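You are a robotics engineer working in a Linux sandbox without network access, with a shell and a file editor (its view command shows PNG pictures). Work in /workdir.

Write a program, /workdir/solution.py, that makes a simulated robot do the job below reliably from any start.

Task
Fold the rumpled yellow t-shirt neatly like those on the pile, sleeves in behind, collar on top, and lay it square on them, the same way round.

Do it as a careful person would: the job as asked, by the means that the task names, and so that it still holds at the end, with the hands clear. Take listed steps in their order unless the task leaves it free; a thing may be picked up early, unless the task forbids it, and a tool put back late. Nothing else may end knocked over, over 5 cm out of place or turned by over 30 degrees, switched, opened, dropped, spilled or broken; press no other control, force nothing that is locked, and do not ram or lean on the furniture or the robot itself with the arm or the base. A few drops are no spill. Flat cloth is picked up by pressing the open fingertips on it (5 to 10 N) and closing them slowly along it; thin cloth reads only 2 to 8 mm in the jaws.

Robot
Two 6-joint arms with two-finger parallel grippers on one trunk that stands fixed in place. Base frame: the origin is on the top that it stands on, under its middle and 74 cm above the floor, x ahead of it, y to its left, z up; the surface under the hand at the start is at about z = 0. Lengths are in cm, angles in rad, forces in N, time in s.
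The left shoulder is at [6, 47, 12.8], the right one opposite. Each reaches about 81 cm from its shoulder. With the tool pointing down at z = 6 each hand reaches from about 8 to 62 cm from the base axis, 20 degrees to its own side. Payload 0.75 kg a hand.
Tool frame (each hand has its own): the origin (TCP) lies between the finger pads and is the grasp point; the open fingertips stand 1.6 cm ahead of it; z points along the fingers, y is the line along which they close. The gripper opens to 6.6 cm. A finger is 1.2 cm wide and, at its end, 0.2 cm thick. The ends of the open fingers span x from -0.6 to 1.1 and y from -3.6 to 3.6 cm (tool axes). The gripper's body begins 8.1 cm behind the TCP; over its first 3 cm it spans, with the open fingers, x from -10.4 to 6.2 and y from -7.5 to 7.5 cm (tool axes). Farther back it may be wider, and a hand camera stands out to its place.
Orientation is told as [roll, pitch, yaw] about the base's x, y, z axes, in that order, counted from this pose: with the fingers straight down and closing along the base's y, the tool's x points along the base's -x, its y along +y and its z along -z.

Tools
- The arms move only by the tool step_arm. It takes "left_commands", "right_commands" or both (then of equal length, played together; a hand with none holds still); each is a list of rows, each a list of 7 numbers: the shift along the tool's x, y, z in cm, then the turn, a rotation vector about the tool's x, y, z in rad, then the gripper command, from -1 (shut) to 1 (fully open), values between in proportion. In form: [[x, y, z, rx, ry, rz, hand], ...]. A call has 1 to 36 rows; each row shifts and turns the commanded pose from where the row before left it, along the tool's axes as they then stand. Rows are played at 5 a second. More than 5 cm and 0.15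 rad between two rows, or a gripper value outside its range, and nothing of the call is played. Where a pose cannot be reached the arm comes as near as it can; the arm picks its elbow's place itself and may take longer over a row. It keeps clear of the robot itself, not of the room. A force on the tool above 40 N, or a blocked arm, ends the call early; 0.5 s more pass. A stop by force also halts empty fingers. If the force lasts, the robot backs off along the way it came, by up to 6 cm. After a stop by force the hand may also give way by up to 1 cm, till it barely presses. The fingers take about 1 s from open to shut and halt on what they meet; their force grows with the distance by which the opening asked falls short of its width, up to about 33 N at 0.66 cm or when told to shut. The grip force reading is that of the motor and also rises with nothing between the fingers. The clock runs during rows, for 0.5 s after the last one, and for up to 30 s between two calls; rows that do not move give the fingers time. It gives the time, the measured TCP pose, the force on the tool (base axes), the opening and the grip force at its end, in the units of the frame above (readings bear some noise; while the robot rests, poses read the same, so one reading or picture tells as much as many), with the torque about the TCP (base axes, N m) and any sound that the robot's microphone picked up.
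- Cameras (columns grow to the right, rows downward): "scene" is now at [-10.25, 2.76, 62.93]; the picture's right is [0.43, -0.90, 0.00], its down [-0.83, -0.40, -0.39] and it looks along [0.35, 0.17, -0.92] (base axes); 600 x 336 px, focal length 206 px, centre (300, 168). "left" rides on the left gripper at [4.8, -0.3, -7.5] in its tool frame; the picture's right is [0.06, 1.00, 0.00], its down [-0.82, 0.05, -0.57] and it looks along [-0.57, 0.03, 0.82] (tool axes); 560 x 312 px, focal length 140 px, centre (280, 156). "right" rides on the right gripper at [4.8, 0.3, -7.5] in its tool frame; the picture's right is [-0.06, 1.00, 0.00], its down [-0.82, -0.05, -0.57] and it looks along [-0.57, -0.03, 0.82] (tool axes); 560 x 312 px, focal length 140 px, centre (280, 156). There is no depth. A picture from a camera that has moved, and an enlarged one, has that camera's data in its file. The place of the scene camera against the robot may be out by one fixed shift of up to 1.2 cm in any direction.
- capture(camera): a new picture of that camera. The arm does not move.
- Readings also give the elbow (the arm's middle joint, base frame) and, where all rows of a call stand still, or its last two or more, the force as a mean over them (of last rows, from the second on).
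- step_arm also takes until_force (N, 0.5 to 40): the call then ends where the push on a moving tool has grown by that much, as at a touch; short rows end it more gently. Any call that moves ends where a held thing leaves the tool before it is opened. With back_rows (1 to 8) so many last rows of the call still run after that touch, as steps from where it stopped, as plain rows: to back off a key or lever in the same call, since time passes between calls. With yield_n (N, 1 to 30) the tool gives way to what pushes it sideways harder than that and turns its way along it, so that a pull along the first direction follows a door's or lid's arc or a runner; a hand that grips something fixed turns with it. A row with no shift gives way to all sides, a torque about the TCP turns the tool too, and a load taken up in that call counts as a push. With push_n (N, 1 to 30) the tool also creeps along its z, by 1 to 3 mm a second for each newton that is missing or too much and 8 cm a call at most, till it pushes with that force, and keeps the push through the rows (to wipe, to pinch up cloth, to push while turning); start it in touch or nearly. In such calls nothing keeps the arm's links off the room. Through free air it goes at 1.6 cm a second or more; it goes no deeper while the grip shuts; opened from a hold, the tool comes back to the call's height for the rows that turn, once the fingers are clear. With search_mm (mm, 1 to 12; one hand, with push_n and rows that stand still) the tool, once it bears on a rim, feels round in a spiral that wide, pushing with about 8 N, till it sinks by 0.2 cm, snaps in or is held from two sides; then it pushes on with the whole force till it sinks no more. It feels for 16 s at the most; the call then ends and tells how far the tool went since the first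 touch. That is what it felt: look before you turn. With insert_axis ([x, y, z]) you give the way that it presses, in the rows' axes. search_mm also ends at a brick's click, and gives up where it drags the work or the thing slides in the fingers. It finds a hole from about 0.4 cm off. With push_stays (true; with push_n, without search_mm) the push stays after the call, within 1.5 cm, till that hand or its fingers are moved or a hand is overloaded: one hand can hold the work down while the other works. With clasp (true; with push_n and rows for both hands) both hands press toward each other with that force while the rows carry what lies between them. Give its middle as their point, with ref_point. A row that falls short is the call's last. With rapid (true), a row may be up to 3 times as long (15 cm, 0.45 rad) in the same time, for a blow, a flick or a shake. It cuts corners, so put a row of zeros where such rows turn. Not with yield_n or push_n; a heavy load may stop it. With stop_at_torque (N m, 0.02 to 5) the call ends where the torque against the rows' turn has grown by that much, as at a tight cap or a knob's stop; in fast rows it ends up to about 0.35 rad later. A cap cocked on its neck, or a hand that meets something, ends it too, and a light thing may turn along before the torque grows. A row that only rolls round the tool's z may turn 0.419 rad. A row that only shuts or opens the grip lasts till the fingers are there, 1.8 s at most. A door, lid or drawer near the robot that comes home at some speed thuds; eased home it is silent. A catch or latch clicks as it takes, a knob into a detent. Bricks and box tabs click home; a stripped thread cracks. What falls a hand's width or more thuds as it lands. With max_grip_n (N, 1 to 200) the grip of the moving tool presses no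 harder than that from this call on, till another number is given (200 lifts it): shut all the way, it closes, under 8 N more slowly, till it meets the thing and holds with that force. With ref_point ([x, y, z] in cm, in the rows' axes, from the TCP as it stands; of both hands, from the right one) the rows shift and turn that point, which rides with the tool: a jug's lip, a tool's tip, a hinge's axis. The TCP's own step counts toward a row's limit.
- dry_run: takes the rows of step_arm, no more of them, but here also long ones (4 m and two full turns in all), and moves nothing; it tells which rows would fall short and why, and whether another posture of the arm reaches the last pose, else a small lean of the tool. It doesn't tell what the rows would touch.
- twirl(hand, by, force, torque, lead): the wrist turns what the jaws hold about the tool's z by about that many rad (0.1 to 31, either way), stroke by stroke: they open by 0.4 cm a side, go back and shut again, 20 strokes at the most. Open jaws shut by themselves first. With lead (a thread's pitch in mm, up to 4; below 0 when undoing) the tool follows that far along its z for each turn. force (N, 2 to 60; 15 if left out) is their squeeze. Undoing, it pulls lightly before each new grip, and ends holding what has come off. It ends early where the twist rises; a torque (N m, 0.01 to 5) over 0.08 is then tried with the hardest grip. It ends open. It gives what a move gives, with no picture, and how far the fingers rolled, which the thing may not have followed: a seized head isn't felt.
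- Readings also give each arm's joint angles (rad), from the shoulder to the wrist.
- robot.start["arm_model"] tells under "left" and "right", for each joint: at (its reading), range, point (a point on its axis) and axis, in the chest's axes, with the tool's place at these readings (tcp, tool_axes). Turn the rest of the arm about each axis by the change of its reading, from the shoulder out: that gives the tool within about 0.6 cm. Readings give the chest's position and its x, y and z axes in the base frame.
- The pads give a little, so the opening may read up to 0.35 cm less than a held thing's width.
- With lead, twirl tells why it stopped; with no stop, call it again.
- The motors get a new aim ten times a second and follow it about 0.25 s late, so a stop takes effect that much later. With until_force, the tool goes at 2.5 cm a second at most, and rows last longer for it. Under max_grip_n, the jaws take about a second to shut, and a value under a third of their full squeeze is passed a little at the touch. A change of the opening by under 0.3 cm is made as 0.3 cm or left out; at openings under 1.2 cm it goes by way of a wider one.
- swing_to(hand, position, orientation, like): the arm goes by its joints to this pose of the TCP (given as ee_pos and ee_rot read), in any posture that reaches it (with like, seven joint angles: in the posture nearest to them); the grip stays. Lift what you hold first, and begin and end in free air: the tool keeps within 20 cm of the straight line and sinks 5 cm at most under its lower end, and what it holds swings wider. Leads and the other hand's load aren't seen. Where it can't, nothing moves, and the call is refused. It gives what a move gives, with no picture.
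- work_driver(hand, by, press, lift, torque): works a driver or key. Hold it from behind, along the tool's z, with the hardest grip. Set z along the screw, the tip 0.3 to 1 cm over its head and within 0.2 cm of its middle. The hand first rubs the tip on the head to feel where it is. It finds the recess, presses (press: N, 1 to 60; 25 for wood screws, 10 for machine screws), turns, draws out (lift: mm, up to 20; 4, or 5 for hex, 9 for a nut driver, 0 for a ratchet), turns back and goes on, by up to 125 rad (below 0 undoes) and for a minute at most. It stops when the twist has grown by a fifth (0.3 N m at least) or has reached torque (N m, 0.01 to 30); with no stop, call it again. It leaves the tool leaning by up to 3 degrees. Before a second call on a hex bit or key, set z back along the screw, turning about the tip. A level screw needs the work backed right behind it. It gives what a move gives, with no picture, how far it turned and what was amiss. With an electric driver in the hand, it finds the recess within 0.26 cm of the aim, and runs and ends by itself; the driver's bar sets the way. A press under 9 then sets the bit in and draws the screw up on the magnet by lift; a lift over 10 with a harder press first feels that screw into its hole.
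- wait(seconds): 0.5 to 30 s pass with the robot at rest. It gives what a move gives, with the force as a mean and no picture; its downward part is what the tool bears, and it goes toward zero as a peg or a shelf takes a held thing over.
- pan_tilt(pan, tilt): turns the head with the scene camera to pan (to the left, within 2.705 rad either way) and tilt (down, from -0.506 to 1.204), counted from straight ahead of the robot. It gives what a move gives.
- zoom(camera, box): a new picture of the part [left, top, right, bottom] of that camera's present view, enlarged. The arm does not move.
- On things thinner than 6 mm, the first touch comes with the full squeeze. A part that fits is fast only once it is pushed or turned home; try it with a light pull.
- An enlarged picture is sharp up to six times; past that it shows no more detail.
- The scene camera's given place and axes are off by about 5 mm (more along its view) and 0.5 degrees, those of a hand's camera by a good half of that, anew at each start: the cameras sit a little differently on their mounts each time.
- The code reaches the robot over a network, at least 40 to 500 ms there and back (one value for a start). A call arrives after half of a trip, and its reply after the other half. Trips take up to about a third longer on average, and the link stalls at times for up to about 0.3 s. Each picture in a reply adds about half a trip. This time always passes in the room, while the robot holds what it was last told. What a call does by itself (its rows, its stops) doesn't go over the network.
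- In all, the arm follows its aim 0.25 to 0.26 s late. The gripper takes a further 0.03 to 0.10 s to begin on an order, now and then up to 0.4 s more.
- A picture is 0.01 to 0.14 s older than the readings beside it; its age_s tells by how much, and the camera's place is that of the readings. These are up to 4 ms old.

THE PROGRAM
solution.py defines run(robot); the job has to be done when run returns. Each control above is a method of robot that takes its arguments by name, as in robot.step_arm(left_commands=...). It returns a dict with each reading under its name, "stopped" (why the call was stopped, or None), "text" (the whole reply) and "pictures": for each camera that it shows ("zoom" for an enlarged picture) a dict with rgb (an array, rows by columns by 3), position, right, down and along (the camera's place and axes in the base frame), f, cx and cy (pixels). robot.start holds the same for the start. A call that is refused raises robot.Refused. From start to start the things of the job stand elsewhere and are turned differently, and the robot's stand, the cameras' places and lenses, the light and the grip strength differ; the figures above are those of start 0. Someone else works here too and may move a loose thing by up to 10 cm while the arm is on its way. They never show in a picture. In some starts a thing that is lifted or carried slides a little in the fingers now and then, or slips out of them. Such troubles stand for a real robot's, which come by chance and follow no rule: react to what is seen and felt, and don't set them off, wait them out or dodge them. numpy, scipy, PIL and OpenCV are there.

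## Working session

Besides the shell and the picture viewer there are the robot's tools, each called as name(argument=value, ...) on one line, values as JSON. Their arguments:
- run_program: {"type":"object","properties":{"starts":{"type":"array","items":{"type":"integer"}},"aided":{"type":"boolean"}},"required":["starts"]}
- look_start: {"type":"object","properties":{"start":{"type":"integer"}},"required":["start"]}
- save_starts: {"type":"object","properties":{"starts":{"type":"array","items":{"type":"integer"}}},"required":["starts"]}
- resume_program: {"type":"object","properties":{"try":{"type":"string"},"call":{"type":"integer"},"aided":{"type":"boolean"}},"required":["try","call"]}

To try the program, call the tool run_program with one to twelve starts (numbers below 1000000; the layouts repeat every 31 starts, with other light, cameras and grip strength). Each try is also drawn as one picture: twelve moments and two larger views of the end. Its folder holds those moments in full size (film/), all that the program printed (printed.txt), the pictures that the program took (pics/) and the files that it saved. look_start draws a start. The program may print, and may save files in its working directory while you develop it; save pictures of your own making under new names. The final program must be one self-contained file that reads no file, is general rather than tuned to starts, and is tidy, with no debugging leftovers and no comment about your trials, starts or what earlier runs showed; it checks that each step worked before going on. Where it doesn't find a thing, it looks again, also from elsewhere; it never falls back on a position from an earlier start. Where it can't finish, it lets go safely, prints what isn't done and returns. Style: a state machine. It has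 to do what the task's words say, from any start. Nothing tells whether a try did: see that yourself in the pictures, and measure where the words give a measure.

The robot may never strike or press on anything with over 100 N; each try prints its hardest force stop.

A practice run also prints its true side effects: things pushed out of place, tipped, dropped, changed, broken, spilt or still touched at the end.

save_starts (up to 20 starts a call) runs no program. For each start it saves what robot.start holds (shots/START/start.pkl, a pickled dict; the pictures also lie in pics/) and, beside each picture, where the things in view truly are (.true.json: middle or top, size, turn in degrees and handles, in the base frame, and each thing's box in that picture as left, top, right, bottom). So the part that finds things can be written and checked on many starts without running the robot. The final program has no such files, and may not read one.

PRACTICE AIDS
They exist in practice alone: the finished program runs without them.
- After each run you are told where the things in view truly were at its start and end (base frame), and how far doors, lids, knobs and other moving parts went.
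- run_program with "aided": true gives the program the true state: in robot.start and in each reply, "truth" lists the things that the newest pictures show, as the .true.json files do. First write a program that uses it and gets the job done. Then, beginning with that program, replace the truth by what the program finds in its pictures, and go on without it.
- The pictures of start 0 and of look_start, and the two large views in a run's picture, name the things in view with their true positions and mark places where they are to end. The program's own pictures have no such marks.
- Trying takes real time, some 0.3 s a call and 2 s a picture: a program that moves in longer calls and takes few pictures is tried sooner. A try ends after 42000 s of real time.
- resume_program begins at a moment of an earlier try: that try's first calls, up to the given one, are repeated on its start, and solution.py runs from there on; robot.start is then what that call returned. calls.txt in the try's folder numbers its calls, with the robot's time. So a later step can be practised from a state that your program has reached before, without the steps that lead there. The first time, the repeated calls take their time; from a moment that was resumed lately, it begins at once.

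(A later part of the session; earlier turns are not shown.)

```bash
cd /workdir; cat src/i_job.py
```

```text
# ---------------------------------------------------------------- the job

class State(enum.Enum):
    CALIBRATE = "calibrate"
    ASSESS = "assess"
    SHAKE_OUT = "shake_out"
    LAY_BY_SHOULDERS = "lay_by_shoulders"
    LAY_BY_HEM = "lay_by_hem"
    FOLD_FIRST_SIDE = "fold_first_side"
    FOLD_SECOND_SIDE = "fold_second_side"
    LAY_ON_PILE = "lay_on_pile"
    CHECK_PILE = "check_pile"
    RECOVER = "recover"
    DONE = "done"
    GIVE_UP = "give_up"


class Job:
    """The state machine: each state is a method that returns the next one."""

    TIME_LIMIT, MOST_SETBACKS, WORST_PLAN = 600.0, 12, 80.0
    HEAD_POSES = ((Eyes.PAN, Eyes.TILT), (0.6, 1.15), (-0.6, 1.15), (0.0, 0.85))
    FOLD_OPENING, FOLD_MARGIN, STRETCH, SLACK = 3.2, 0.5, 1.4, 0.6
    RELEASE, SWEEP = 1.5, 3.0
    HALF_OPENING, HALF_INSET, HALF_DEPTH = 4.0, 2.0, 23.2

    def __init__(self, robot):
        self.robot = robot
        self.arms = Arms(robot)
        self.hands = Hands(self.arms)
        self.eyes = Eyes(robot)
        self.survey = self.sight = None
        self.collar = self.hem = self.trunk = self.laid_in = None
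        self.folded, self.sides_to_fold = (), ()
        self.last_move = None
        self.shakes = self.lays = self.refolds = self.setbacks = 0

    def run(self):
        state = State.CALIBRATE
        while state not in (State.DONE, State.GIVE_UP):
            try:
                state = getattr(self, state.value)()
            except (Setback, self.robot.Refused) as setback:
                print(f"{state.value}: {setback}")
                state = self._after(setback, state)
        getattr(self, state.value)()

    def _after(self, setback, state):
        """A shirt that lies out of the hands' reach is laid elsewhere; after other setbacks they are freed first."""
        self.setbacks += 1
        if self.setbacks > self.MOST_SETBACKS:
            return State.GIVE_UP
        if not isinstance(setback, OutOfReach) or state is State.SHAKE_OUT or any(map(self.arms.holds_cloth, SIDES)):
            return State.RECOVER
        self.sides_to_fold = (1, -1)
        return State.FOLD_FIRST_SIDE if state in (State.FOLD_SECOND_SIDE, State.LAY_ON_PILE) else State.SHAKE_OUT

    # ---- looking

    def calibrate(self):
        """Finds how the scene camera sits by looking at the shut fingertips."""
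        eyes, sightings = self.eyes, []
        eyes.turn_head()
        self.hands.go(Hands.REST, dict.fromkeys(SIDES, 0.0))
        backdrop = eyes.capture()
        for x, y, tilt in ((18, 28, 0.6), (45, 25, 0.1)):
            self.hands.go({side: outward(side, (x, y * SIGN[side], 11), tilt) for side in SIDES})
            for side in SIDES:
                tip, axes = self.arms.pose(side)
                picture = eyes.enlarge(tip, 7)
                pixel = fingertip_pixel(View(picture), backdrop, tip, axes)
                if pixel is not None:
                    sightings.append((picture, tip, pixel))
        if len(sightings) > 1:
            eyes.correction = camera_correction(sightings)[0]
        eyes.calibrated = True
        return State.ASSESS

    def look(self):
        """Finds the pile, the table and the shirt, turning the head elsewhere for what does not show."""
        eyes = self.eyes
        self.hands.park()
        self.sight = None
        for index, head in enumerate(self.HEAD_POSES):
            if index:
                eyes.turn_head(*head)
            eyes.capture()
            eyes.find_pile()
            if eyes.pile is not None:
                if self.survey is None or eyes.pile.shift_from(self.survey.pile) > 2:
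                    eyes.table = Table(eyes.overview)
                    self.survey = Survey(eyes)
                self.sight = eyes.find_shirt()
            if self.sight is not None:
                break
        if index:
            eyes.turn_head()
            eyes.capture()
        if eyes.pile is None:
            raise Setback("the pile is nowhere to be seen")

    def assess(self):
        """Looks at how the shirt lies and chooses the next move."""
        self.look()
        if self.sight is None:
            raise Setback("the shirt is nowhere to be seen")
        state = self._judge_folds() if self.folded else None
        if state is None:
            self.folded = ()
            state = self._judge_spread()
        late = self.arms.reading["time"] > self.TIME_LIMIT
        return State.GIVE_UP if late and state not in (State.FOLD_SECOND_SIDE, State.LAY_ON_PILE) else state

    def _judge_spread(self):
        sight, silhouette = self.sight, self.sight.silhouette
        collar = sight.collar_above_print(10)
        if collar is not None:
            self.trunk = trunk = sight.trunk(collar)
            self.sides_to_fold = [way for way, side in trunk.sides.items() if side.seen]
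            faults = [(LENGTH - trunk.length) / 2.4, (2 * HALF_WIDTH - trunk.width(-31)) / 4.2,
                      abs(trunk.frame.local(sight.print_middle)[0]) / 2.0]
            faults += [edge.roughness / 0.8 for edge in (trunk.hem, *trunk.sides.values())]
            if trunk.hem.seen and self.sides_to_fold and max(faults) < 1 + 0.4 * max(self.lays - 2, 0):
                return State.FOLD_FIRST_SIDE
        error, self.collar = likely_collars(silhouette)[0]
        collar_shows = error < 0.28 and silhouette.area > 550
        hems = likely_hems(silhouette)
        if self.last_move in (State.LAY_BY_SHOULDERS, State.LAY_BY_HEM):
            expected = self.laid_in.world((0, -LENGTH))
            hems = [(doubt - 5 * (np.linalg.norm(frame.origin - expected) < 9), frame, width) for doubt, frame, width in hems]
        self.hem = min(hems, key=lambda hem: hem[0], default=None)
        hem_shows = self.hem is not None and self.hem[0] < 3.5
        if self.lays < 5 and hem_shows and not (collar_shows and self.last_move is State.LAY_BY_HEM):
            return State.LAY_BY_HEM
        return State.LAY_BY_SHOULDERS if self.lays < 5 and collar_shows else State.SHAKE_OUT

    def _judge_folds(self):
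        """The next move for a shirt that has been folded, or None if it has to be spread out again."""
        neck = self.sight.neck(self.laid_in.angle)
        if neck is None:
            return None
        self.trunk = trunk = self.sight.trunk(neck, self.folded)
        open_sides = [way for way in (1, -1) if way not in self.folded]
        if trunk.length < 40 or trunk.hem.roughness > 1.2 or any(
                trunk.sides[way].roughness > 0.9 or abs(trunk.sides[way].slope) > 0.16 for way in open_sides):
            return None
        faults = {way: max(abs(trunk.reach(way, -5) - CREASE) / 2.1, abs(trunk.sides[way].slope) / 0.085,
                           trunk.sides[way].bulge / 1.3) for way in self.folded}
        worst = max(faults.values())
        if not open_sides:
            worst = max(worst, abs(trunk.width(-10) - 2 * CREASE) / 2.1, (trunk.width(-40) - trunk.width(-5)) / 2.4,
                        abs(trunk.reach(1, -5) - trunk.reach(-1, -5)) / 3.8)
        if worst < 1 + 0.2 * self.refolds:
            return State.FOLD_SECOND_SIDE if open_sides else State.LAY_ON_PILE
        self.refolds += 1
        self.sides_to_fold = open_sides or [min(faults, key=faults.get)]
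        return State.FOLD_FIRST_SIDE

    # ---- spreading the shirt out

    def _cheapest(self, options):
        """The option, a tuple of a cost, a plan and more, that is least awkward in all."""
        best = min(options, key=lambda option: option[0] + option[1].cost)
        if best[1].cost > self.WORST_PLAN:
            raise OutOfReach("the hands cannot work there")
        return best[1:]

    def shake_out(self):
        """Hangs the shirt from a corner, takes its lowest corner too and lays it out between the two."""
        self.last_move, self.lays = State.SHAKE_OUT, 0
        self.shakes += 1
        first, trail = self._draw_trail()
        self.eyes.capture()
        sight = self.eyes.find_shirt()
        if sight is None:
            raise Setback("the trailing shirt does not show")
        cloth = sight.silhouette.grid.points()[sight.silhouette.mask]
        tip = cloth[trail.local(cloth)[:, 1].argmin()]
        inwards = unit(cloth[np.linalg.norm(cloth - tip, axis=1) < 4].mean(0) - tip)
        pinch = Pinch(tip + 2.0 * inwards, heading(inwards) + QUARTER, strictness=1)
        span = min(np.linalg.norm(self.arms.place(first) - pinch.point) + 4, 51)
        second, options = OTHER[first], []
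        for way in (1, -1):
            spots = across((way * span / 2, 0), first)
            cost, frame = self.survey.diagonal(first, way)
            legs = hang_and_lay({first: self.arms.aim[first][0], second: pinch.point},
                                {side: frame.world(spot) for side, spot in spots.items()}, frame.v, DIAGONAL_SLOPE)
            options.append((cost, Plan(self.eyes.pile, {first: self.arms.aim[first], second: pinch}, legs, 0.3)))
        plan, = self._cheapest(options)
        self.hands.pinch({second: plan.starts[second]}, 3.2)
        self.hands.carry(plan.legs[0], 4.0, rest=3)
        self.hands.carry(plan.legs[1], 3.5)
        self.hands.let_go(SIDES)
        return State.ASSESS

    def _draw_trail(self):
        """Lifts the shirt by a corner that stands out and draws it over the table; tells the hand and where."""
        silhouette = self.sight.silhouette
        tips = sorted(tips_of(silhouette), key=lambda tip: 0.1 * tip[2] - np.linalg.norm(silhouette.outline[tip[0]] - silhouette.centre))
        if not tips:
            raise Setback("no corner of the shirt shows")
        index, inwards, _ = tips[max(self.shakes - 2, 0) % min(3, len(tips))]
        pinch = Pinch(silhouette.outline[index] + 2.3 * inwards, heading(inwards) + QUARTER, 0.4, 0.7)
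        options = []
        for side in SIDES:
            cost, frame = self.survey.trail(side)
            lay = lay_points(frame.origin, frame.v, TRAIL_SLOPE)
            lift = np.array([at_height(pinch.point, 14), at_height((3 * pinch.point + lay[0]) / 4, 38), lay[0]])
            plan = Plan(self.eyes.pile, {side: pinch}, [{side: lift}, {side: lay[1:]}], 0.1)
            options.append((cost + 4 * (SIGN[side] * self.eyes.pile.frame.origin[1] > 0), plan, side, frame))
        plan, side, frame = self._cheapest(options)
        self.hands.pinch(plan.starts, 4.0)
        self.hands.carry(plan.legs[0], 4.5, rest=3)
        self.hands.carry(plan.legs[1], 4.0)
        return side, frame

    def lay_by_shoulders(self):
        """Hangs the shirt from its shoulders and lays it down face up."""
        face_up = self.sight.print_area(self.collar, (0, -14), (8, 9)) > 2
        pinches = []
        for way in (1, -1):
            seam, inwards = np.array([way * 12.5, -2.8]), unit([-way * 0.45, -1])
            edge = self.collar.local(self.sight.silhouette.nearest_edge(self.collar.world(seam)))
            edge = edge if np.linalg.norm(edge - seam) < 2 else seam
            pinches.append(Pinch(self.collar.world(edge + 1.3 * inwards),
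                                 self.collar.angle - QUARTER + heading(inwards), strictness=2))
        return self._lay_sheet(State.LAY_BY_SHOULDERS, pinches, face_up)

    def lay_by_hem(self):
        """Hangs the shirt from the corners of its hem and lays it down face up."""
        _, frame, width = self.hem
        face_up = self.sight.print_area(frame, (0, LENGTH - PRINT_DEPTH)) > 10
        pinches = [Pinch(frame.world((way * (width / 2 - 2.3), 1.7)), frame.angle, strictness=3) for way in (1, -1)]
        return self._lay_sheet(State.LAY_BY_HEM, pinches, face_up)

    def _lay_sheet(self, move, pinches, face_up):
        """Lifts the shirt by two pinches, the first on its right as it lies, and draws it out over the table."""
        spot, way = (SHOULDER_SPOT, 1) if move is State.LAY_BY_SHOULDERS else (CORNER_SPOT, -1)
        options = []
        for hand in SIDES:
            starts = dict(zip((hand, OTHER[hand]), pinches if face_up else pinches[::-1]))
            points = {side: pinch.point for side, pinch in starts.items()}
            cost, frame = self.survey.sheet(spot, hand)
            cost += pair_cost({side: point[:2] for side, point in points.items()})
            ends = {side: frame.world(end) for side, end in across(spot, hand).items()}
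            options.append((cost, Plan(self.eyes.pile, starts, hang_and_lay(points, ends, way * frame.v, SHEET_SLOPE), 0.7), frame))
        plan, frame = self._cheapest(options)
        self.hands.pinch(plan.starts, 3.2)
        self.last_move, self.laid_in, self.lays = move, frame, self.lays + 1
        self.hands.carry(plan.legs[0], 4.0, rest=3)
        self.hands.carry(plan.legs[1], 3.5)
        if face_up:
            self.hands.spread_and_let_go(3.5)
        else:
            self.hands.let_go(SIDES, 3.2)
        return State.ASSESS

    # ---- folding

    def _crease_ends(self, way, top, hem):
        """Where to pinch a crease that lies so far out at the shoulder and at the hem, in the trunk's frame."""
        shoulder = np.clip(self.trunk.top_at(way * top) - 2.0, TOP_PINCH - 1.5, TOP_PINCH + 0.8)
        return np.array([way * top, shoulder]), np.array([way * hem, self.trunk.hem.at(way * hem) + 2.0])

    def fold_first_side(self):
        """Hangs the shirt from the crease of one side and lays it down over that side and its sleeve."""
        trunk, options = self.trunk, []
        for (way, top_hand), (cost, frame) in self.survey.strips.items():
            if way not in self.sides_to_fold:
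                continue
            if way in self.folded:
                top, hem = self._crease_ends(way, trunk.reach(way, -5) - 1.2, trunk.reach(way, -40) - 1.2)
            else:
                top, hem = self._crease_ends(way, CREASE + self.FOLD_MARGIN, CREASE + self.FOLD_MARGIN - 0.2)
            points = {top_hand: trunk.frame.world(top), OTHER[top_hand]: trunk.frame.world(hem)}
            spots = fold_spots(way, top_hand)
            spots[top_hand][1] += self.STRETCH / 2
            spots[OTHER[top_hand]][1] = spots[top_hand][1] - max(np.linalg.norm(top - hem), 36.5) - self.STRETCH
            pinches = {side: Pinch(point, trunk.frame.angle + QUARTER, strictness=8) for side, point in points.items()}
            legs = hang_and_lay({side: pinch.point for side, pinch in pinches.items()},
                                {side: frame.world(spot) for side, spot in spots.items()}, way * frame.u, FIRST_FOLD_SLOPE)
            options.append((cost + pair_cost(points), Plan(self.eyes.pile, pinches, legs, 3.0), way, frame))
        plan, way, frame = self._cheapest(options)
        self.hands.pinch(plan.starts, self.FOLD_OPENING)
        self.last_move, self.folded, self.laid_in = State.FOLD_FIRST_SIDE, (way,), frame
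        self.hands.carry(plan.legs[0], 3.5, rest=3)
        self.hands.lay(plan.legs[1], 2.8)
        self.hands.let_go(SIDES, self.RELEASE, self.SWEEP * way * frame.u)
        return State.ASSESS

    def fold_second_side(self):
        """Lifts the other crease just so far that its side swings under, and sets it down again."""
        trunk, first = self.trunk, self.folded[0]
        way, frame = -first, self.trunk.frame
        top = (3 * CREASE - trunk.reach(first, -5)) / 2
        hem = top - 0.3 + np.clip(trunk.reach(first, -5) - trunk.reach(first, -40), -2, 2)
        ends = self._crease_ends(way, top + self.FOLD_MARGIN, hem + self.FOLD_MARGIN)
        shifts = [np.array([-way * self.SLACK, end * 0.4 * self.STRETCH]) for end in (1, -1)]
        options = []
        for spots, shift in zip(both_ways(*ends), both_ways(*shifts)):
            points = {side: frame.world(spot) for side, spot in spots.items()}
            pinches = {side: Pinch(point, frame.angle + QUARTER, strictness=8) for side, point in points.items()}
            legs = [{side: lay_points(frame.world(spots[side] + shift[side]), way * frame.u, profile) for side in SIDES}
                    for profile in (SECOND_FOLD_RISE, SECOND_FOLD_SLOPE)]
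            options.append((pair_cost(points), Plan(self.eyes.pile, pinches, legs, 3.0)))
        plan, = self._cheapest(options)
        self.hands.pinch(plan.starts, self.FOLD_OPENING)
        self.last_move, self.folded, self.laid_in = State.FOLD_SECOND_SIDE, (first, way), frame
        self.hands.carry(plan.legs[0], 2.8, rest=2)
        self.hands.lay(plan.legs[1], 2.5)
        self.hands.let_go(SIDES, self.RELEASE, self.SWEEP * way * frame.u)
        return State.ASSESS

    def lay_on_pile(self):
        """Lifts the strip by its middle, so that it folds in half, and lays it on the pile with the collar on top."""
        trunk, frame, edge_of = self.trunk, self.trunk.frame, self.survey.edge_of
        level = trunk.top - self.HALF_DEPTH
        spots = {side: np.array([way * (trunk.reach(way, level) - self.HALF_INSET), level]) for side, way in edge_of.items()}
        held = {side: spots[side] + (0.4 * way, 0) for side, way in edge_of.items()}
        middle = (trunk.reach(1, level) - trunk.reach(-1, level)) / 2
        ends = {side: np.array([held[side][0] - middle, 0.9 - Pile.HALF_SIZE[1]]) for side in SIDES}
        rise = with_detour({side: lay_points(frame.world(held[side]), -frame.v, HALF_FOLD_RISE) for side in SIDES},
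                           (0, 0, 0.4, 1))

        def legs_to_pile():
            lay = onto_pile(self.eyes.pile, ends)
            over = lift_points({side: rise[side][-1] for side in SIDES}, {side: lay[side][0] for side in SIDES})
            return [over, {side: lay[side][1:] for side in SIDES}]

        pinches = {side: Pinch(frame.world(spot), frame.angle, 0.5, 8) for side, spot in spots.items()}
        self._cheapest([(0, Plan(self.eyes.pile, pinches, [rise]))])
        plan = Plan(self.eyes.pile, pinches, [rise] + legs_to_pile(), 4.0)
        self.hands.pinch(plan.starts, self.HALF_OPENING)
        self.last_move = State.LAY_ON_PILE
        self.hands.carry(plan.legs[0], 2.5)
        planned_for = self.eyes.pile
        self.eyes.capture()
        self.eyes.find_pile()
        if self.eyes.pile.shift_from(planned_for) > 2.5:
            plan = Plan(self.eyes.pile, dict(self.arms.aim), legs_to_pile(), 4.0)
        else:
            self.eyes.pile = planned_for
        self.hands.carry(plan.legs[-2], 2.8, rest=3)
        self.hands.lay(plan.legs[-1], 2.2, exact=2)
        self.hands.let_go(SIDES, self.RELEASE + 0.5, -self.SWEEP * self.eyes.pile.frame.v)
        return State.CHECK_PILE

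    def check_pile(self):
        self.hands.park()
        return State.DONE

    # ---- ending

    def _free_hands(self):
        """Sets down what hangs from the hands, opens them and takes them to their rest."""
        arms = self.arms
        arms.resync()
        holding = [side for side in SIDES if arms.holds_cloth(side) and arms.place(side)[2] > 17]
        spot = self.survey.floor.middle if self.survey is not None else None
        keeper = min(holding, key=lambda side: reach_cost(side, spot), default=None)
        for side in sorted(SIDES, key=lambda side: side == keeper):
            if side == keeper:
                with contextlib.suppress(Setback):
                    self.hands.go({side: outward(side, at_height(spot, max(arms.place(side)[2], 30)), 0.5)})
                    arms.move({side: [(at_height(spot, 9), None)]})
                arms.resync()
            self.hands.withdraw(side)

    def recover(self):
        self._free_hands()
        return State.ASSESS if self.eyes.calibrated else State.CALIBRATE

    def done(self):
        print("The shirt lies folded on the pile.")

    def give_up(self):
        try:
            if any(self.arms.holds_cloth(side) for side in SIDES):
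                self._free_hands()
        except (Setback, self.robot.Refused) as setback:
            print(f"The hands could not be cleared: {setback}")
        print("Not done: the shirt does not lie neatly folded on the pile.")


def run(robot):
    Job(robot).run()
```

```bash
cd /workdir; cat src/a_geometry.py src/b_motion.py src/g_hands.py
```

```text
import contextlib
import enum
import functools
import itertools
import math

import cv2
import numpy as np
from scipy.optimize import least_squares
from scipy.spatial.transform import Rotation

SIDES = ("left", "right")
OTHER = {"left": "right", "right": "left"}
SIGN = {"left": 1.0, "right": -1.0}
UP = np.array([0.0, 0.0, 1.0])
QUARTER = math.pi / 2

# The robot (cm, rad).
SHOULDER = {side: np.array([6.0, 47.0 * SIGN[side], 12.8]) for side in SIDES}
UPPER_ARM, FOREARM, HAND = 30.6, 30.0, 21.6
WRIST_REACH, WRIST_BEND, STOOP = 59.0, 2.08, 1.2
TOOL_DOWN = np.diag([-1.0, 1.0, -1.0])
FULL_OPENING = 6.6
FINGERTIP = np.array([0.25, 0.0, 1.6])
GRIPPER_HULL = np.array(
    [[6.2, 0, -7], [2.5, 7.5, -8.1], [2.5, -7.5, -8.1], [-2.5, 7.5, -8.1], [-2.5, -7.5, -8.1],
     [2.5, 0, -8.1], [2, 4, -4], [2, -4, -4], [-10.4, 2.5, -8.1], [-10.4, -2.5, -8.1],
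     [-13, 0, -12], [4, 0, -14], [4, 4, -20], [4, -4, -20]]) - FINGERTIP
POST_FOOT, POST_TOP = np.array([1.0, 0.0, 0.0]), np.array([-16.0, 0.0, 52.0])
HEAD, HEAD_RADIUS = np.array([-14.0, 0.0, 61.0]), 9.0
POST_RADIUS, POST_FOOT_RADIUS, ARM_FOOT_RADIUS = 2.5, 5.0, 10.7


class Setback(Exception):
    """A step did not work; the job looks again and goes on from what it sees."""


class OutOfReach(Setback):
    """The hands cannot do a step where the shirt lies."""


# ---------------------------------------------------------------- geometry

def unit(vector):
    vector = np.asarray(vector, float)
    return vector / (np.linalg.norm(vector, axis=-1, keepdims=True) + 1e-9)


def heading(vector):
    return math.atan2(vector[1], vector[0])


def direction(angle):
    return np.stack([np.cos(angle), np.sin(angle)], -1)


def wrapped(angle, period=2 * math.pi):
    return (angle + period / 2) % period - period / 2


def at_height(xy, z):
    xy = np.asarray(xy, float)[..., :2]
    return np.concatenate([xy, np.broadcast_to(z, xy.shape[:-1])[..., None]], -1)


def turn(rotation_vector):
    return Rotation.from_rotvec(rotation_vector).as_matrix()


def turn_between(start, end):
    """The rotation vector, in the axes of start, that leads from start to end."""
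    return Rotation.from_matrix(start.T @ end).as_rotvec()


def tool_axes(yaw, tilt):
    """The tool leaning by tilt towards yaw, its fingers closing level and across yaw."""
    yaw, tilt = np.broadcast_arrays(yaw, tilt)
    ahead, sine, cosine = at_height(direction(yaw), 0.0), np.sin(tilt)[..., None], np.cos(tilt)[..., None]
    return np.stack([-cosine * ahead - sine * UP, np.cross(UP, ahead), sine * ahead - cosine * UP], -1)


def lean_of(axes):
    """The level rotation vector by which a tool leans away from straight down."""
    return unit(np.cross(-UP, axes[:, 2])) * math.acos(np.clip(-axes[2, 2], -1, 1))


def yaw_of(axes):
    """The yaw that a tool has when it is stood upright."""
    return heading(-(turn(-lean_of(axes)) @ axes)[:, 0])


def bearing(side, point):
    return heading(np.asarray(point)[:2] - SHOULDER[side][:2])


def outward(side, point, tilt):
    """The pose at point with the tool leaning straight away from the arm's shoulder."""
    return np.asarray(point, float), tool_axes(bearing(side, point), tilt)


def arm_posture(side, point, axes):
    """Shoulder-to-wrist distance, upper arm's stoop, wrist's bend and forearm's direction for poses."""
    wrist = point - HAND * axes[..., 2] - SHOULDER[side]
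    span = np.linalg.norm(wrist, axis=-1)
    inner = np.arccos(np.clip((span ** 2 + FOREARM ** 2 - UPPER_ARM ** 2) / (2 * span * FOREARM), -1, 1))
    slope = np.arctan2(np.hypot(wrist[..., 0], wrist[..., 1]), wrist[..., 2])
    forearm = at_height(unit(wrist[..., :2]) * np.sin(slope + inner)[..., None], np.cos(slope + inner))
    return span, slope - inner, np.arccos(np.clip((forearm * axes[..., 2]).sum(-1), -1, 1)), forearm


def within_reach(side, point, axes):
    """The nearest pose that the arm holds without stretching out or overbending its wrist."""
    for _ in range(400):
        span, stoop, bend, _ = arm_posture(side, point, axes)
        if span <= WRIST_REACH and stoop <= STOOP and bend <= WRIST_BEND:
            break
        away = unit(point - SHOULDER[side])
        if axes[:, 2] @ away > 0.9:
            point = point - 0.1 * away
        else:
            axes = turn(0.01 * unit(np.cross(axes[:, 2], away))) @ axes
    return point, axes


def post_distance(points):
    """The distance of points from the head and the post that carries it."""
    along = POST_TOP - POST_FOOT
    share = np.clip((points - POST_FOOT) @ along / (along @ along), 0, 1)
    return np.minimum(np.linalg.norm(points - POST_FOOT - share[..., None] * along, axis=-1) - POST_RADIUS,
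                      np.linalg.norm(points - HEAD, axis=-1) - HEAD_RADIUS)


def excess(values):
    """The squares of what lies above zero."""
    return np.maximum(values, 0) ** 2


def box_distance(local, half_size):
    """Signed distance of points from a rectangle about the origin."""
    beyond = np.abs(local) - half_size
    return np.linalg.norm(np.maximum(beyond, 0), axis=-1) + np.minimum(beyond.max(-1), 0)


class Frame:
    """Axes on the table: v runs towards a shirt's collar and u to the right of that."""

    def __init__(self, origin, angle):
        self.origin = np.asarray(origin, float)
        self.angle = float(angle)
        self.v = direction(self.angle)
        self.u = np.array([self.v[1], -self.v[0]])

    def world(self, local):
        local = np.asarray(local, float)
        return self.origin + local[..., :1] * self.u + local[..., 1:] * self.v

    def local(self, points):
        offset = np.asarray(points, float)[..., :2] - self.origin
        return np.stack([offset @ self.u, offset @ self.v], -1)

    def moved(self, local=(0.0, 0.0), twist=0.0):
        return Frame(self.world(local), self.angle + twist)


# ---------------------------------------------------------------- motion

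class Arms:
    """Moves both hands through poses, each the fingertips' place and the tool's axes in the base frame.

    Rows are queued, and flush() plays them in short calls.
    """

    ROW_SHIFT, ROW_TURN, ROWS_PER_CALL = 4.5, 0.14, 18
    LARGEST_LAG = 5.5

    def __init__(self, robot):
        self.robot = robot
        self.reading = robot.start
        self.rows = []
        self.aim = {side: self.pose(side) for side in SIDES}
        self.opening = {side: self.width(side) for side in SIDES}

    def pose(self, side):
        axes = Rotation.from_euler("xyz", self.reading[side + "_ee_rot"]).as_matrix() @ TOOL_DOWN
        return np.array(self.reading[side + "_ee_pos"], float) + axes @ FINGERTIP, axes

    def place(self, side):
        return self.pose(side)[0]

    def lag(self, side):
        """How far the soft joints have left a hand from its aim."""
        return self.place(side) - self.aim[side][0]

    def width(self, side):
        return float(self.reading[side + "_grip_width"])

    def holds_cloth(self, side):
        return self.opening[side] == 0 and 0.04 < self.width(side) < 2.5

    def resync(self):
        """Starts afresh from where the hands are measured to be."""
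        self.rows = []
        self.reading = self.robot.wait(seconds=0.5)
        self.aim = {side: self.pose(side) for side in SIDES}
        self.opening = {side: 0.0 if self.width(side) < 1.2 else self.width(side) for side in SIDES}

    def step(self, poses=None, openings=None):
        """Queues one row."""
        row = {}
        for side in SIDES:
            (point, axes), opening = self.aim[side], self.opening[side]
            self.aim[side] = next_point, next_axes = (poses or {}).get(side, (point, axes))
            self.opening[side] = (openings or {}).get(side, opening)
            shift = next_point - point - (next_axes - axes) @ FINGERTIP
            grip = min(2 * self.opening[side] / FULL_OPENING - 1, 1)
            command = [float(value) for value in (*(axes.T @ shift), *turn_between(axes, next_axes), grip)]
            row[side] = command, next_point, side in (poses or {}) or side in (openings or {})
        self.rows.append(row)

    def pause(self, sides, rows):
        for _ in range(rows):
            self.step({side: self.aim[side] for side in sides})

    def flush(self):
        while self.rows:
            size = math.ceil(len(self.rows) / math.ceil(len(self.rows) / self.ROWS_PER_CALL))
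            part, self.rows = self.rows[:size], self.rows[size:]
            sides = [side for side in SIDES if any(row[side][2] for row in part)]
            self.reading = self.robot.step_arm(**{side + "_commands": [row[side][0] for row in part] for side in sides})
            if self.reading["stopped"]:
                raise Setback("a move was stopped: " + str(self.reading["stopped"]))
            if "out of reach" in self.reading["text"] or any(
                    np.linalg.norm(self.place(side) - part[-1][side][1]) > self.LARGEST_LAG for side in sides):
                raise Setback("a hand fell short of its pose")

    def queue(self, ways, speed=ROW_SHIFT, openings=None):
        """Queues the hands' lists of (point, axes or None) to be gone through together, at speed cm a row."""
        here = {side: self.aim[side] for side in ways}
        fine = []
        for index in range(max(map(len, ways.values()))):
            goal = {}
            for side, way in ways.items():
                point, axes = way[min(index, len(way) - 1)]
                goal[side] = np.asarray(point, float), here[side][1] if axes is None else axes
            count = 1 + int(8 * self._rows_needed(here, goal, speed))
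            fine += [{side: within_reach(side, *pose) for side, pose in poses.items()}
                     for poses in self._between(here, goal, count)]
            here = goal
        for poses, following in zip(fine, fine[1:] + [None]):
            if following is None or self._rows_needed(self.aim, following, speed) > 1:
                count = 1 + int(self._rows_needed(self.aim, poses, self.ROW_SHIFT))
                for row in self._between(self.aim, poses, count):
                    self.step(row, openings)

    def move(self, ways, speed=ROW_SHIFT, openings=None):
        self.queue(ways, speed, openings)
        self.flush()

    @staticmethod
    def _between(starts, ends, count):
        lines = {side: (*starts[side], point - starts[side][0], turn_between(starts[side][1], axes))
                 for side, (point, axes) in ends.items()}
        return [{side: (point + share * shift, axes @ turn(share * twist))
                 for side, (point, axes, shift, twist) in lines.items()} for share in np.arange(1, count + 1) / count]

    def _rows_needed(self, starts, ends, speed):
        return max(max(np.linalg.norm(point - starts[side][0]) / speed,
                       np.linalg.norm(turn_between(starts[side][1], axes)) / self.ROW_TURN)
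                   for side, (point, axes) in ends.items())

    def swing(self, side, point, axes):
        """Goes to a pose by the joints, which frees a stuck arm and makes its aim exact again."""
        angles = Rotation.from_matrix(axes @ TOOL_DOWN).as_euler("xyz")
        self.reading = self.robot.swing_to(hand=side, position=(point - axes @ FINGERTIP).tolist(),
                                           orientation=angles.tolist(), like=[0.0, -0.3, 0.0, 1.7, 0.0, 1.7, 0.0])
        self.aim[side] = (point, axes) if np.linalg.norm(self.place(side) - point) < 3 else self.pose(side)


# ---------------------------------------------------------------- handling cloth

class Hands:
    """Pinches cloth, carries it and lets go of it."""

    TRAVEL_HEIGHT, HOVER_HEIGHT = 13.0, 2.6
    PRESS_DEPTH = 0.6
    REST = {side: outward(side, (33, 47 * SIGN[side], 24), 0.0) for side in SIDES}

    def __init__(self, arms):
        self.arms = arms

    def _route(self, side, point, axes):
        """A way to a pose above the things on the table, turning the wrist the way that is free."""
        start, start_axes = self.arms.aim[side]
        start = at_height(start, max(start[2], self.TRAVEL_HEIGHT))
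        end = at_height(point, max(point[2] + 2, self.TRAVEL_HEIGHT) if point[2] < self.TRAVEL_HEIGHT else point[2])
        middle = (start + end) / 2
        middle[0] = max(middle[0], min(20.0, 34.0 - abs(middle[1])))
        middle += detour(side, middle)
        twists = [wrapped(yaw_of(each) - bearing(side, place)) for place, each in ((start, start_axes), (end, axes))]
        lean = (lean_of(start_axes) + lean_of(axes)) / 2
        halfway = turn(lean) @ tool_axes(bearing(side, middle) + sum(twists) / 2, 0.0)
        return [(start, start_axes), (middle, halfway), (end, axes), (point, axes)]

    def go(self, poses, openings=None):
        self.arms.move({side: self._route(side, *pose) for side, pose in poses.items()}, openings=openings)

    def park(self):
        """Takes the hands out of the camera's view, keeping most of their twist."""
        poses = {}
        for side in SIDES:
            (point, axes), rest = self.arms.aim[side], self.REST[side][0]
            if np.linalg.norm(point - rest) > 1:
                twist = np.clip(wrapped(yaw_of(axes) - bearing(side, point)), -1.6, 1.6)
                poses[side] = rest, tool_axes(bearing(side, rest) + twist, 0.0)
        if poses:
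            self.go(poses)

    def pinch(self, poses, opening):
        """Pinches the cloth at these poses; a hand that gets none tries once more, wider and harder."""
        arms = self.arms
        points = {side: point for side, (point, _) in poses.items()}
        self.go({side: (point + self.HOVER_HEIGHT * UP, axes) for side, (point, axes) in poses.items()},
                dict.fromkeys(poses, opening))
        self._press_and_shut(points, self.PRESS_DEPTH)
        empty = {side: point for side, point in points.items() if not arms.holds_cloth(side)}
        if empty:
            arms.move({side: [(point + rise * UP, None) for rise in (6, self.HOVER_HEIGHT)] for side, point in empty.items()},
                      2.0, dict.fromkeys(empty, opening + 1))
            self._press_and_shut(empty, self.PRESS_DEPTH + 0.5)
        if not all(arms.holds_cloth(side) for side in poses):
            raise Setback("the fingers caught no cloth")

    def _press_and_shut(self, points, depth):
        """Lowers the hovering fingertips onto the cloth, presses by the joints' give and shuts them slowly."""
        arms = self.arms
        lags = {side: arms.lag(side) for side in points}
        if max(np.linalg.norm(lag[:2]) for lag in lags.values()) > 0.8:
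            arms.move({side: [(at_height(point - lags[side], arms.aim[side][0][2] - 0.7), None)]
                       for side, point in points.items()})
            lags = {side: arms.lag(side) for side in points}
        arms.move({side: [(point - lags[side] + rise * UP, None) for rise in (0.9, -0.5)]
                   for side, point in points.items()}, 1.5)
        pressed = {side: arms.place(side)[2] - lags[side][2] - depth for side in points}
        arms.queue({side: [(at_height(arms.aim[side][0], height), None)] for side, height in pressed.items()})
        arms.pause(points, 1)
        openings = dict(arms.opening)
        for share in (0.6, 0.3, 0.0):
            arms.step(openings={side: share * openings[side] for side in points})
        arms.flush()

    def carry(self, leg, speed, rest=0):
        """Takes the held cloth along a leg of a plan, lets it come to rest and makes sure that it is still held."""
        self.arms.queue(leg, speed)
        self.arms.pause(leg, rest)
        self.arms.flush()
        if not all(self.arms.holds_cloth(side) for side in leg):
            raise Setback("the cloth slipped out of the fingers")

    def lay(self, leg, speed, exact=1):
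        """Carries along a leg, making up for the joints' lag on its last few points."""
        self.carry({side: poses[:-exact] for side, poses in leg.items()}, speed)
        lags = {side: np.clip(self.arms.lag(side), -2, 2) for side in leg}
        self.carry({side: [(point - lags[side], axes) for point, axes in poses[-exact:]] for side, poses in leg.items()},
                   min(speed, 2.0))

    def let_go(self, sides, opening=3.5, sweep=(0.0, 0.0)):
        """Queues the opening and lifting of the fingers, which first sweep the pinched ridge flat if asked."""
        arms = self.arms
        arms.step(openings=dict.fromkeys(sides, opening))
        arms.pause(sides, 1)
        swept = {side: arms.aim[side][0] + at_height(sweep, 0.0) for side in sides}
        arms.queue({side: [(point, None), (point + 3 * UP - 2 * arms.aim[side][1][:, 2], None)]
                    for side, point in swept.items()}, 2.0)

    def withdraw(self, side):
        """Opens a hand wherever it has got to and takes it to its rest by the joints."""
        arms = self.arms
        arms.step(openings={side: 3.5})
        arms.pause([side], 1)
        with contextlib.suppress(Setback):
            arms.move({side: [(at_height(arms.aim[side][0], max(arms.aim[side][0][2], self.TRAVEL_HEIGHT)), None)]})
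        arms.resync()
        arms.swing(side, *self.REST[side])

    def spread_and_let_go(self, opening):
        """Opens the fingers with their tips on the table, which draws the pinched ridge out again."""
        arms = self.arms
        arms.queue({side: [(arms.aim[side][0] - (arms.place(side)[2] + 0.2) * UP, None)] for side in SIDES}, 1.0)
        for share in (0.37, 0.7):
            arms.step(openings=dict.fromkeys(SIDES, share * opening))
        self.let_go(SIDES, opening)
```

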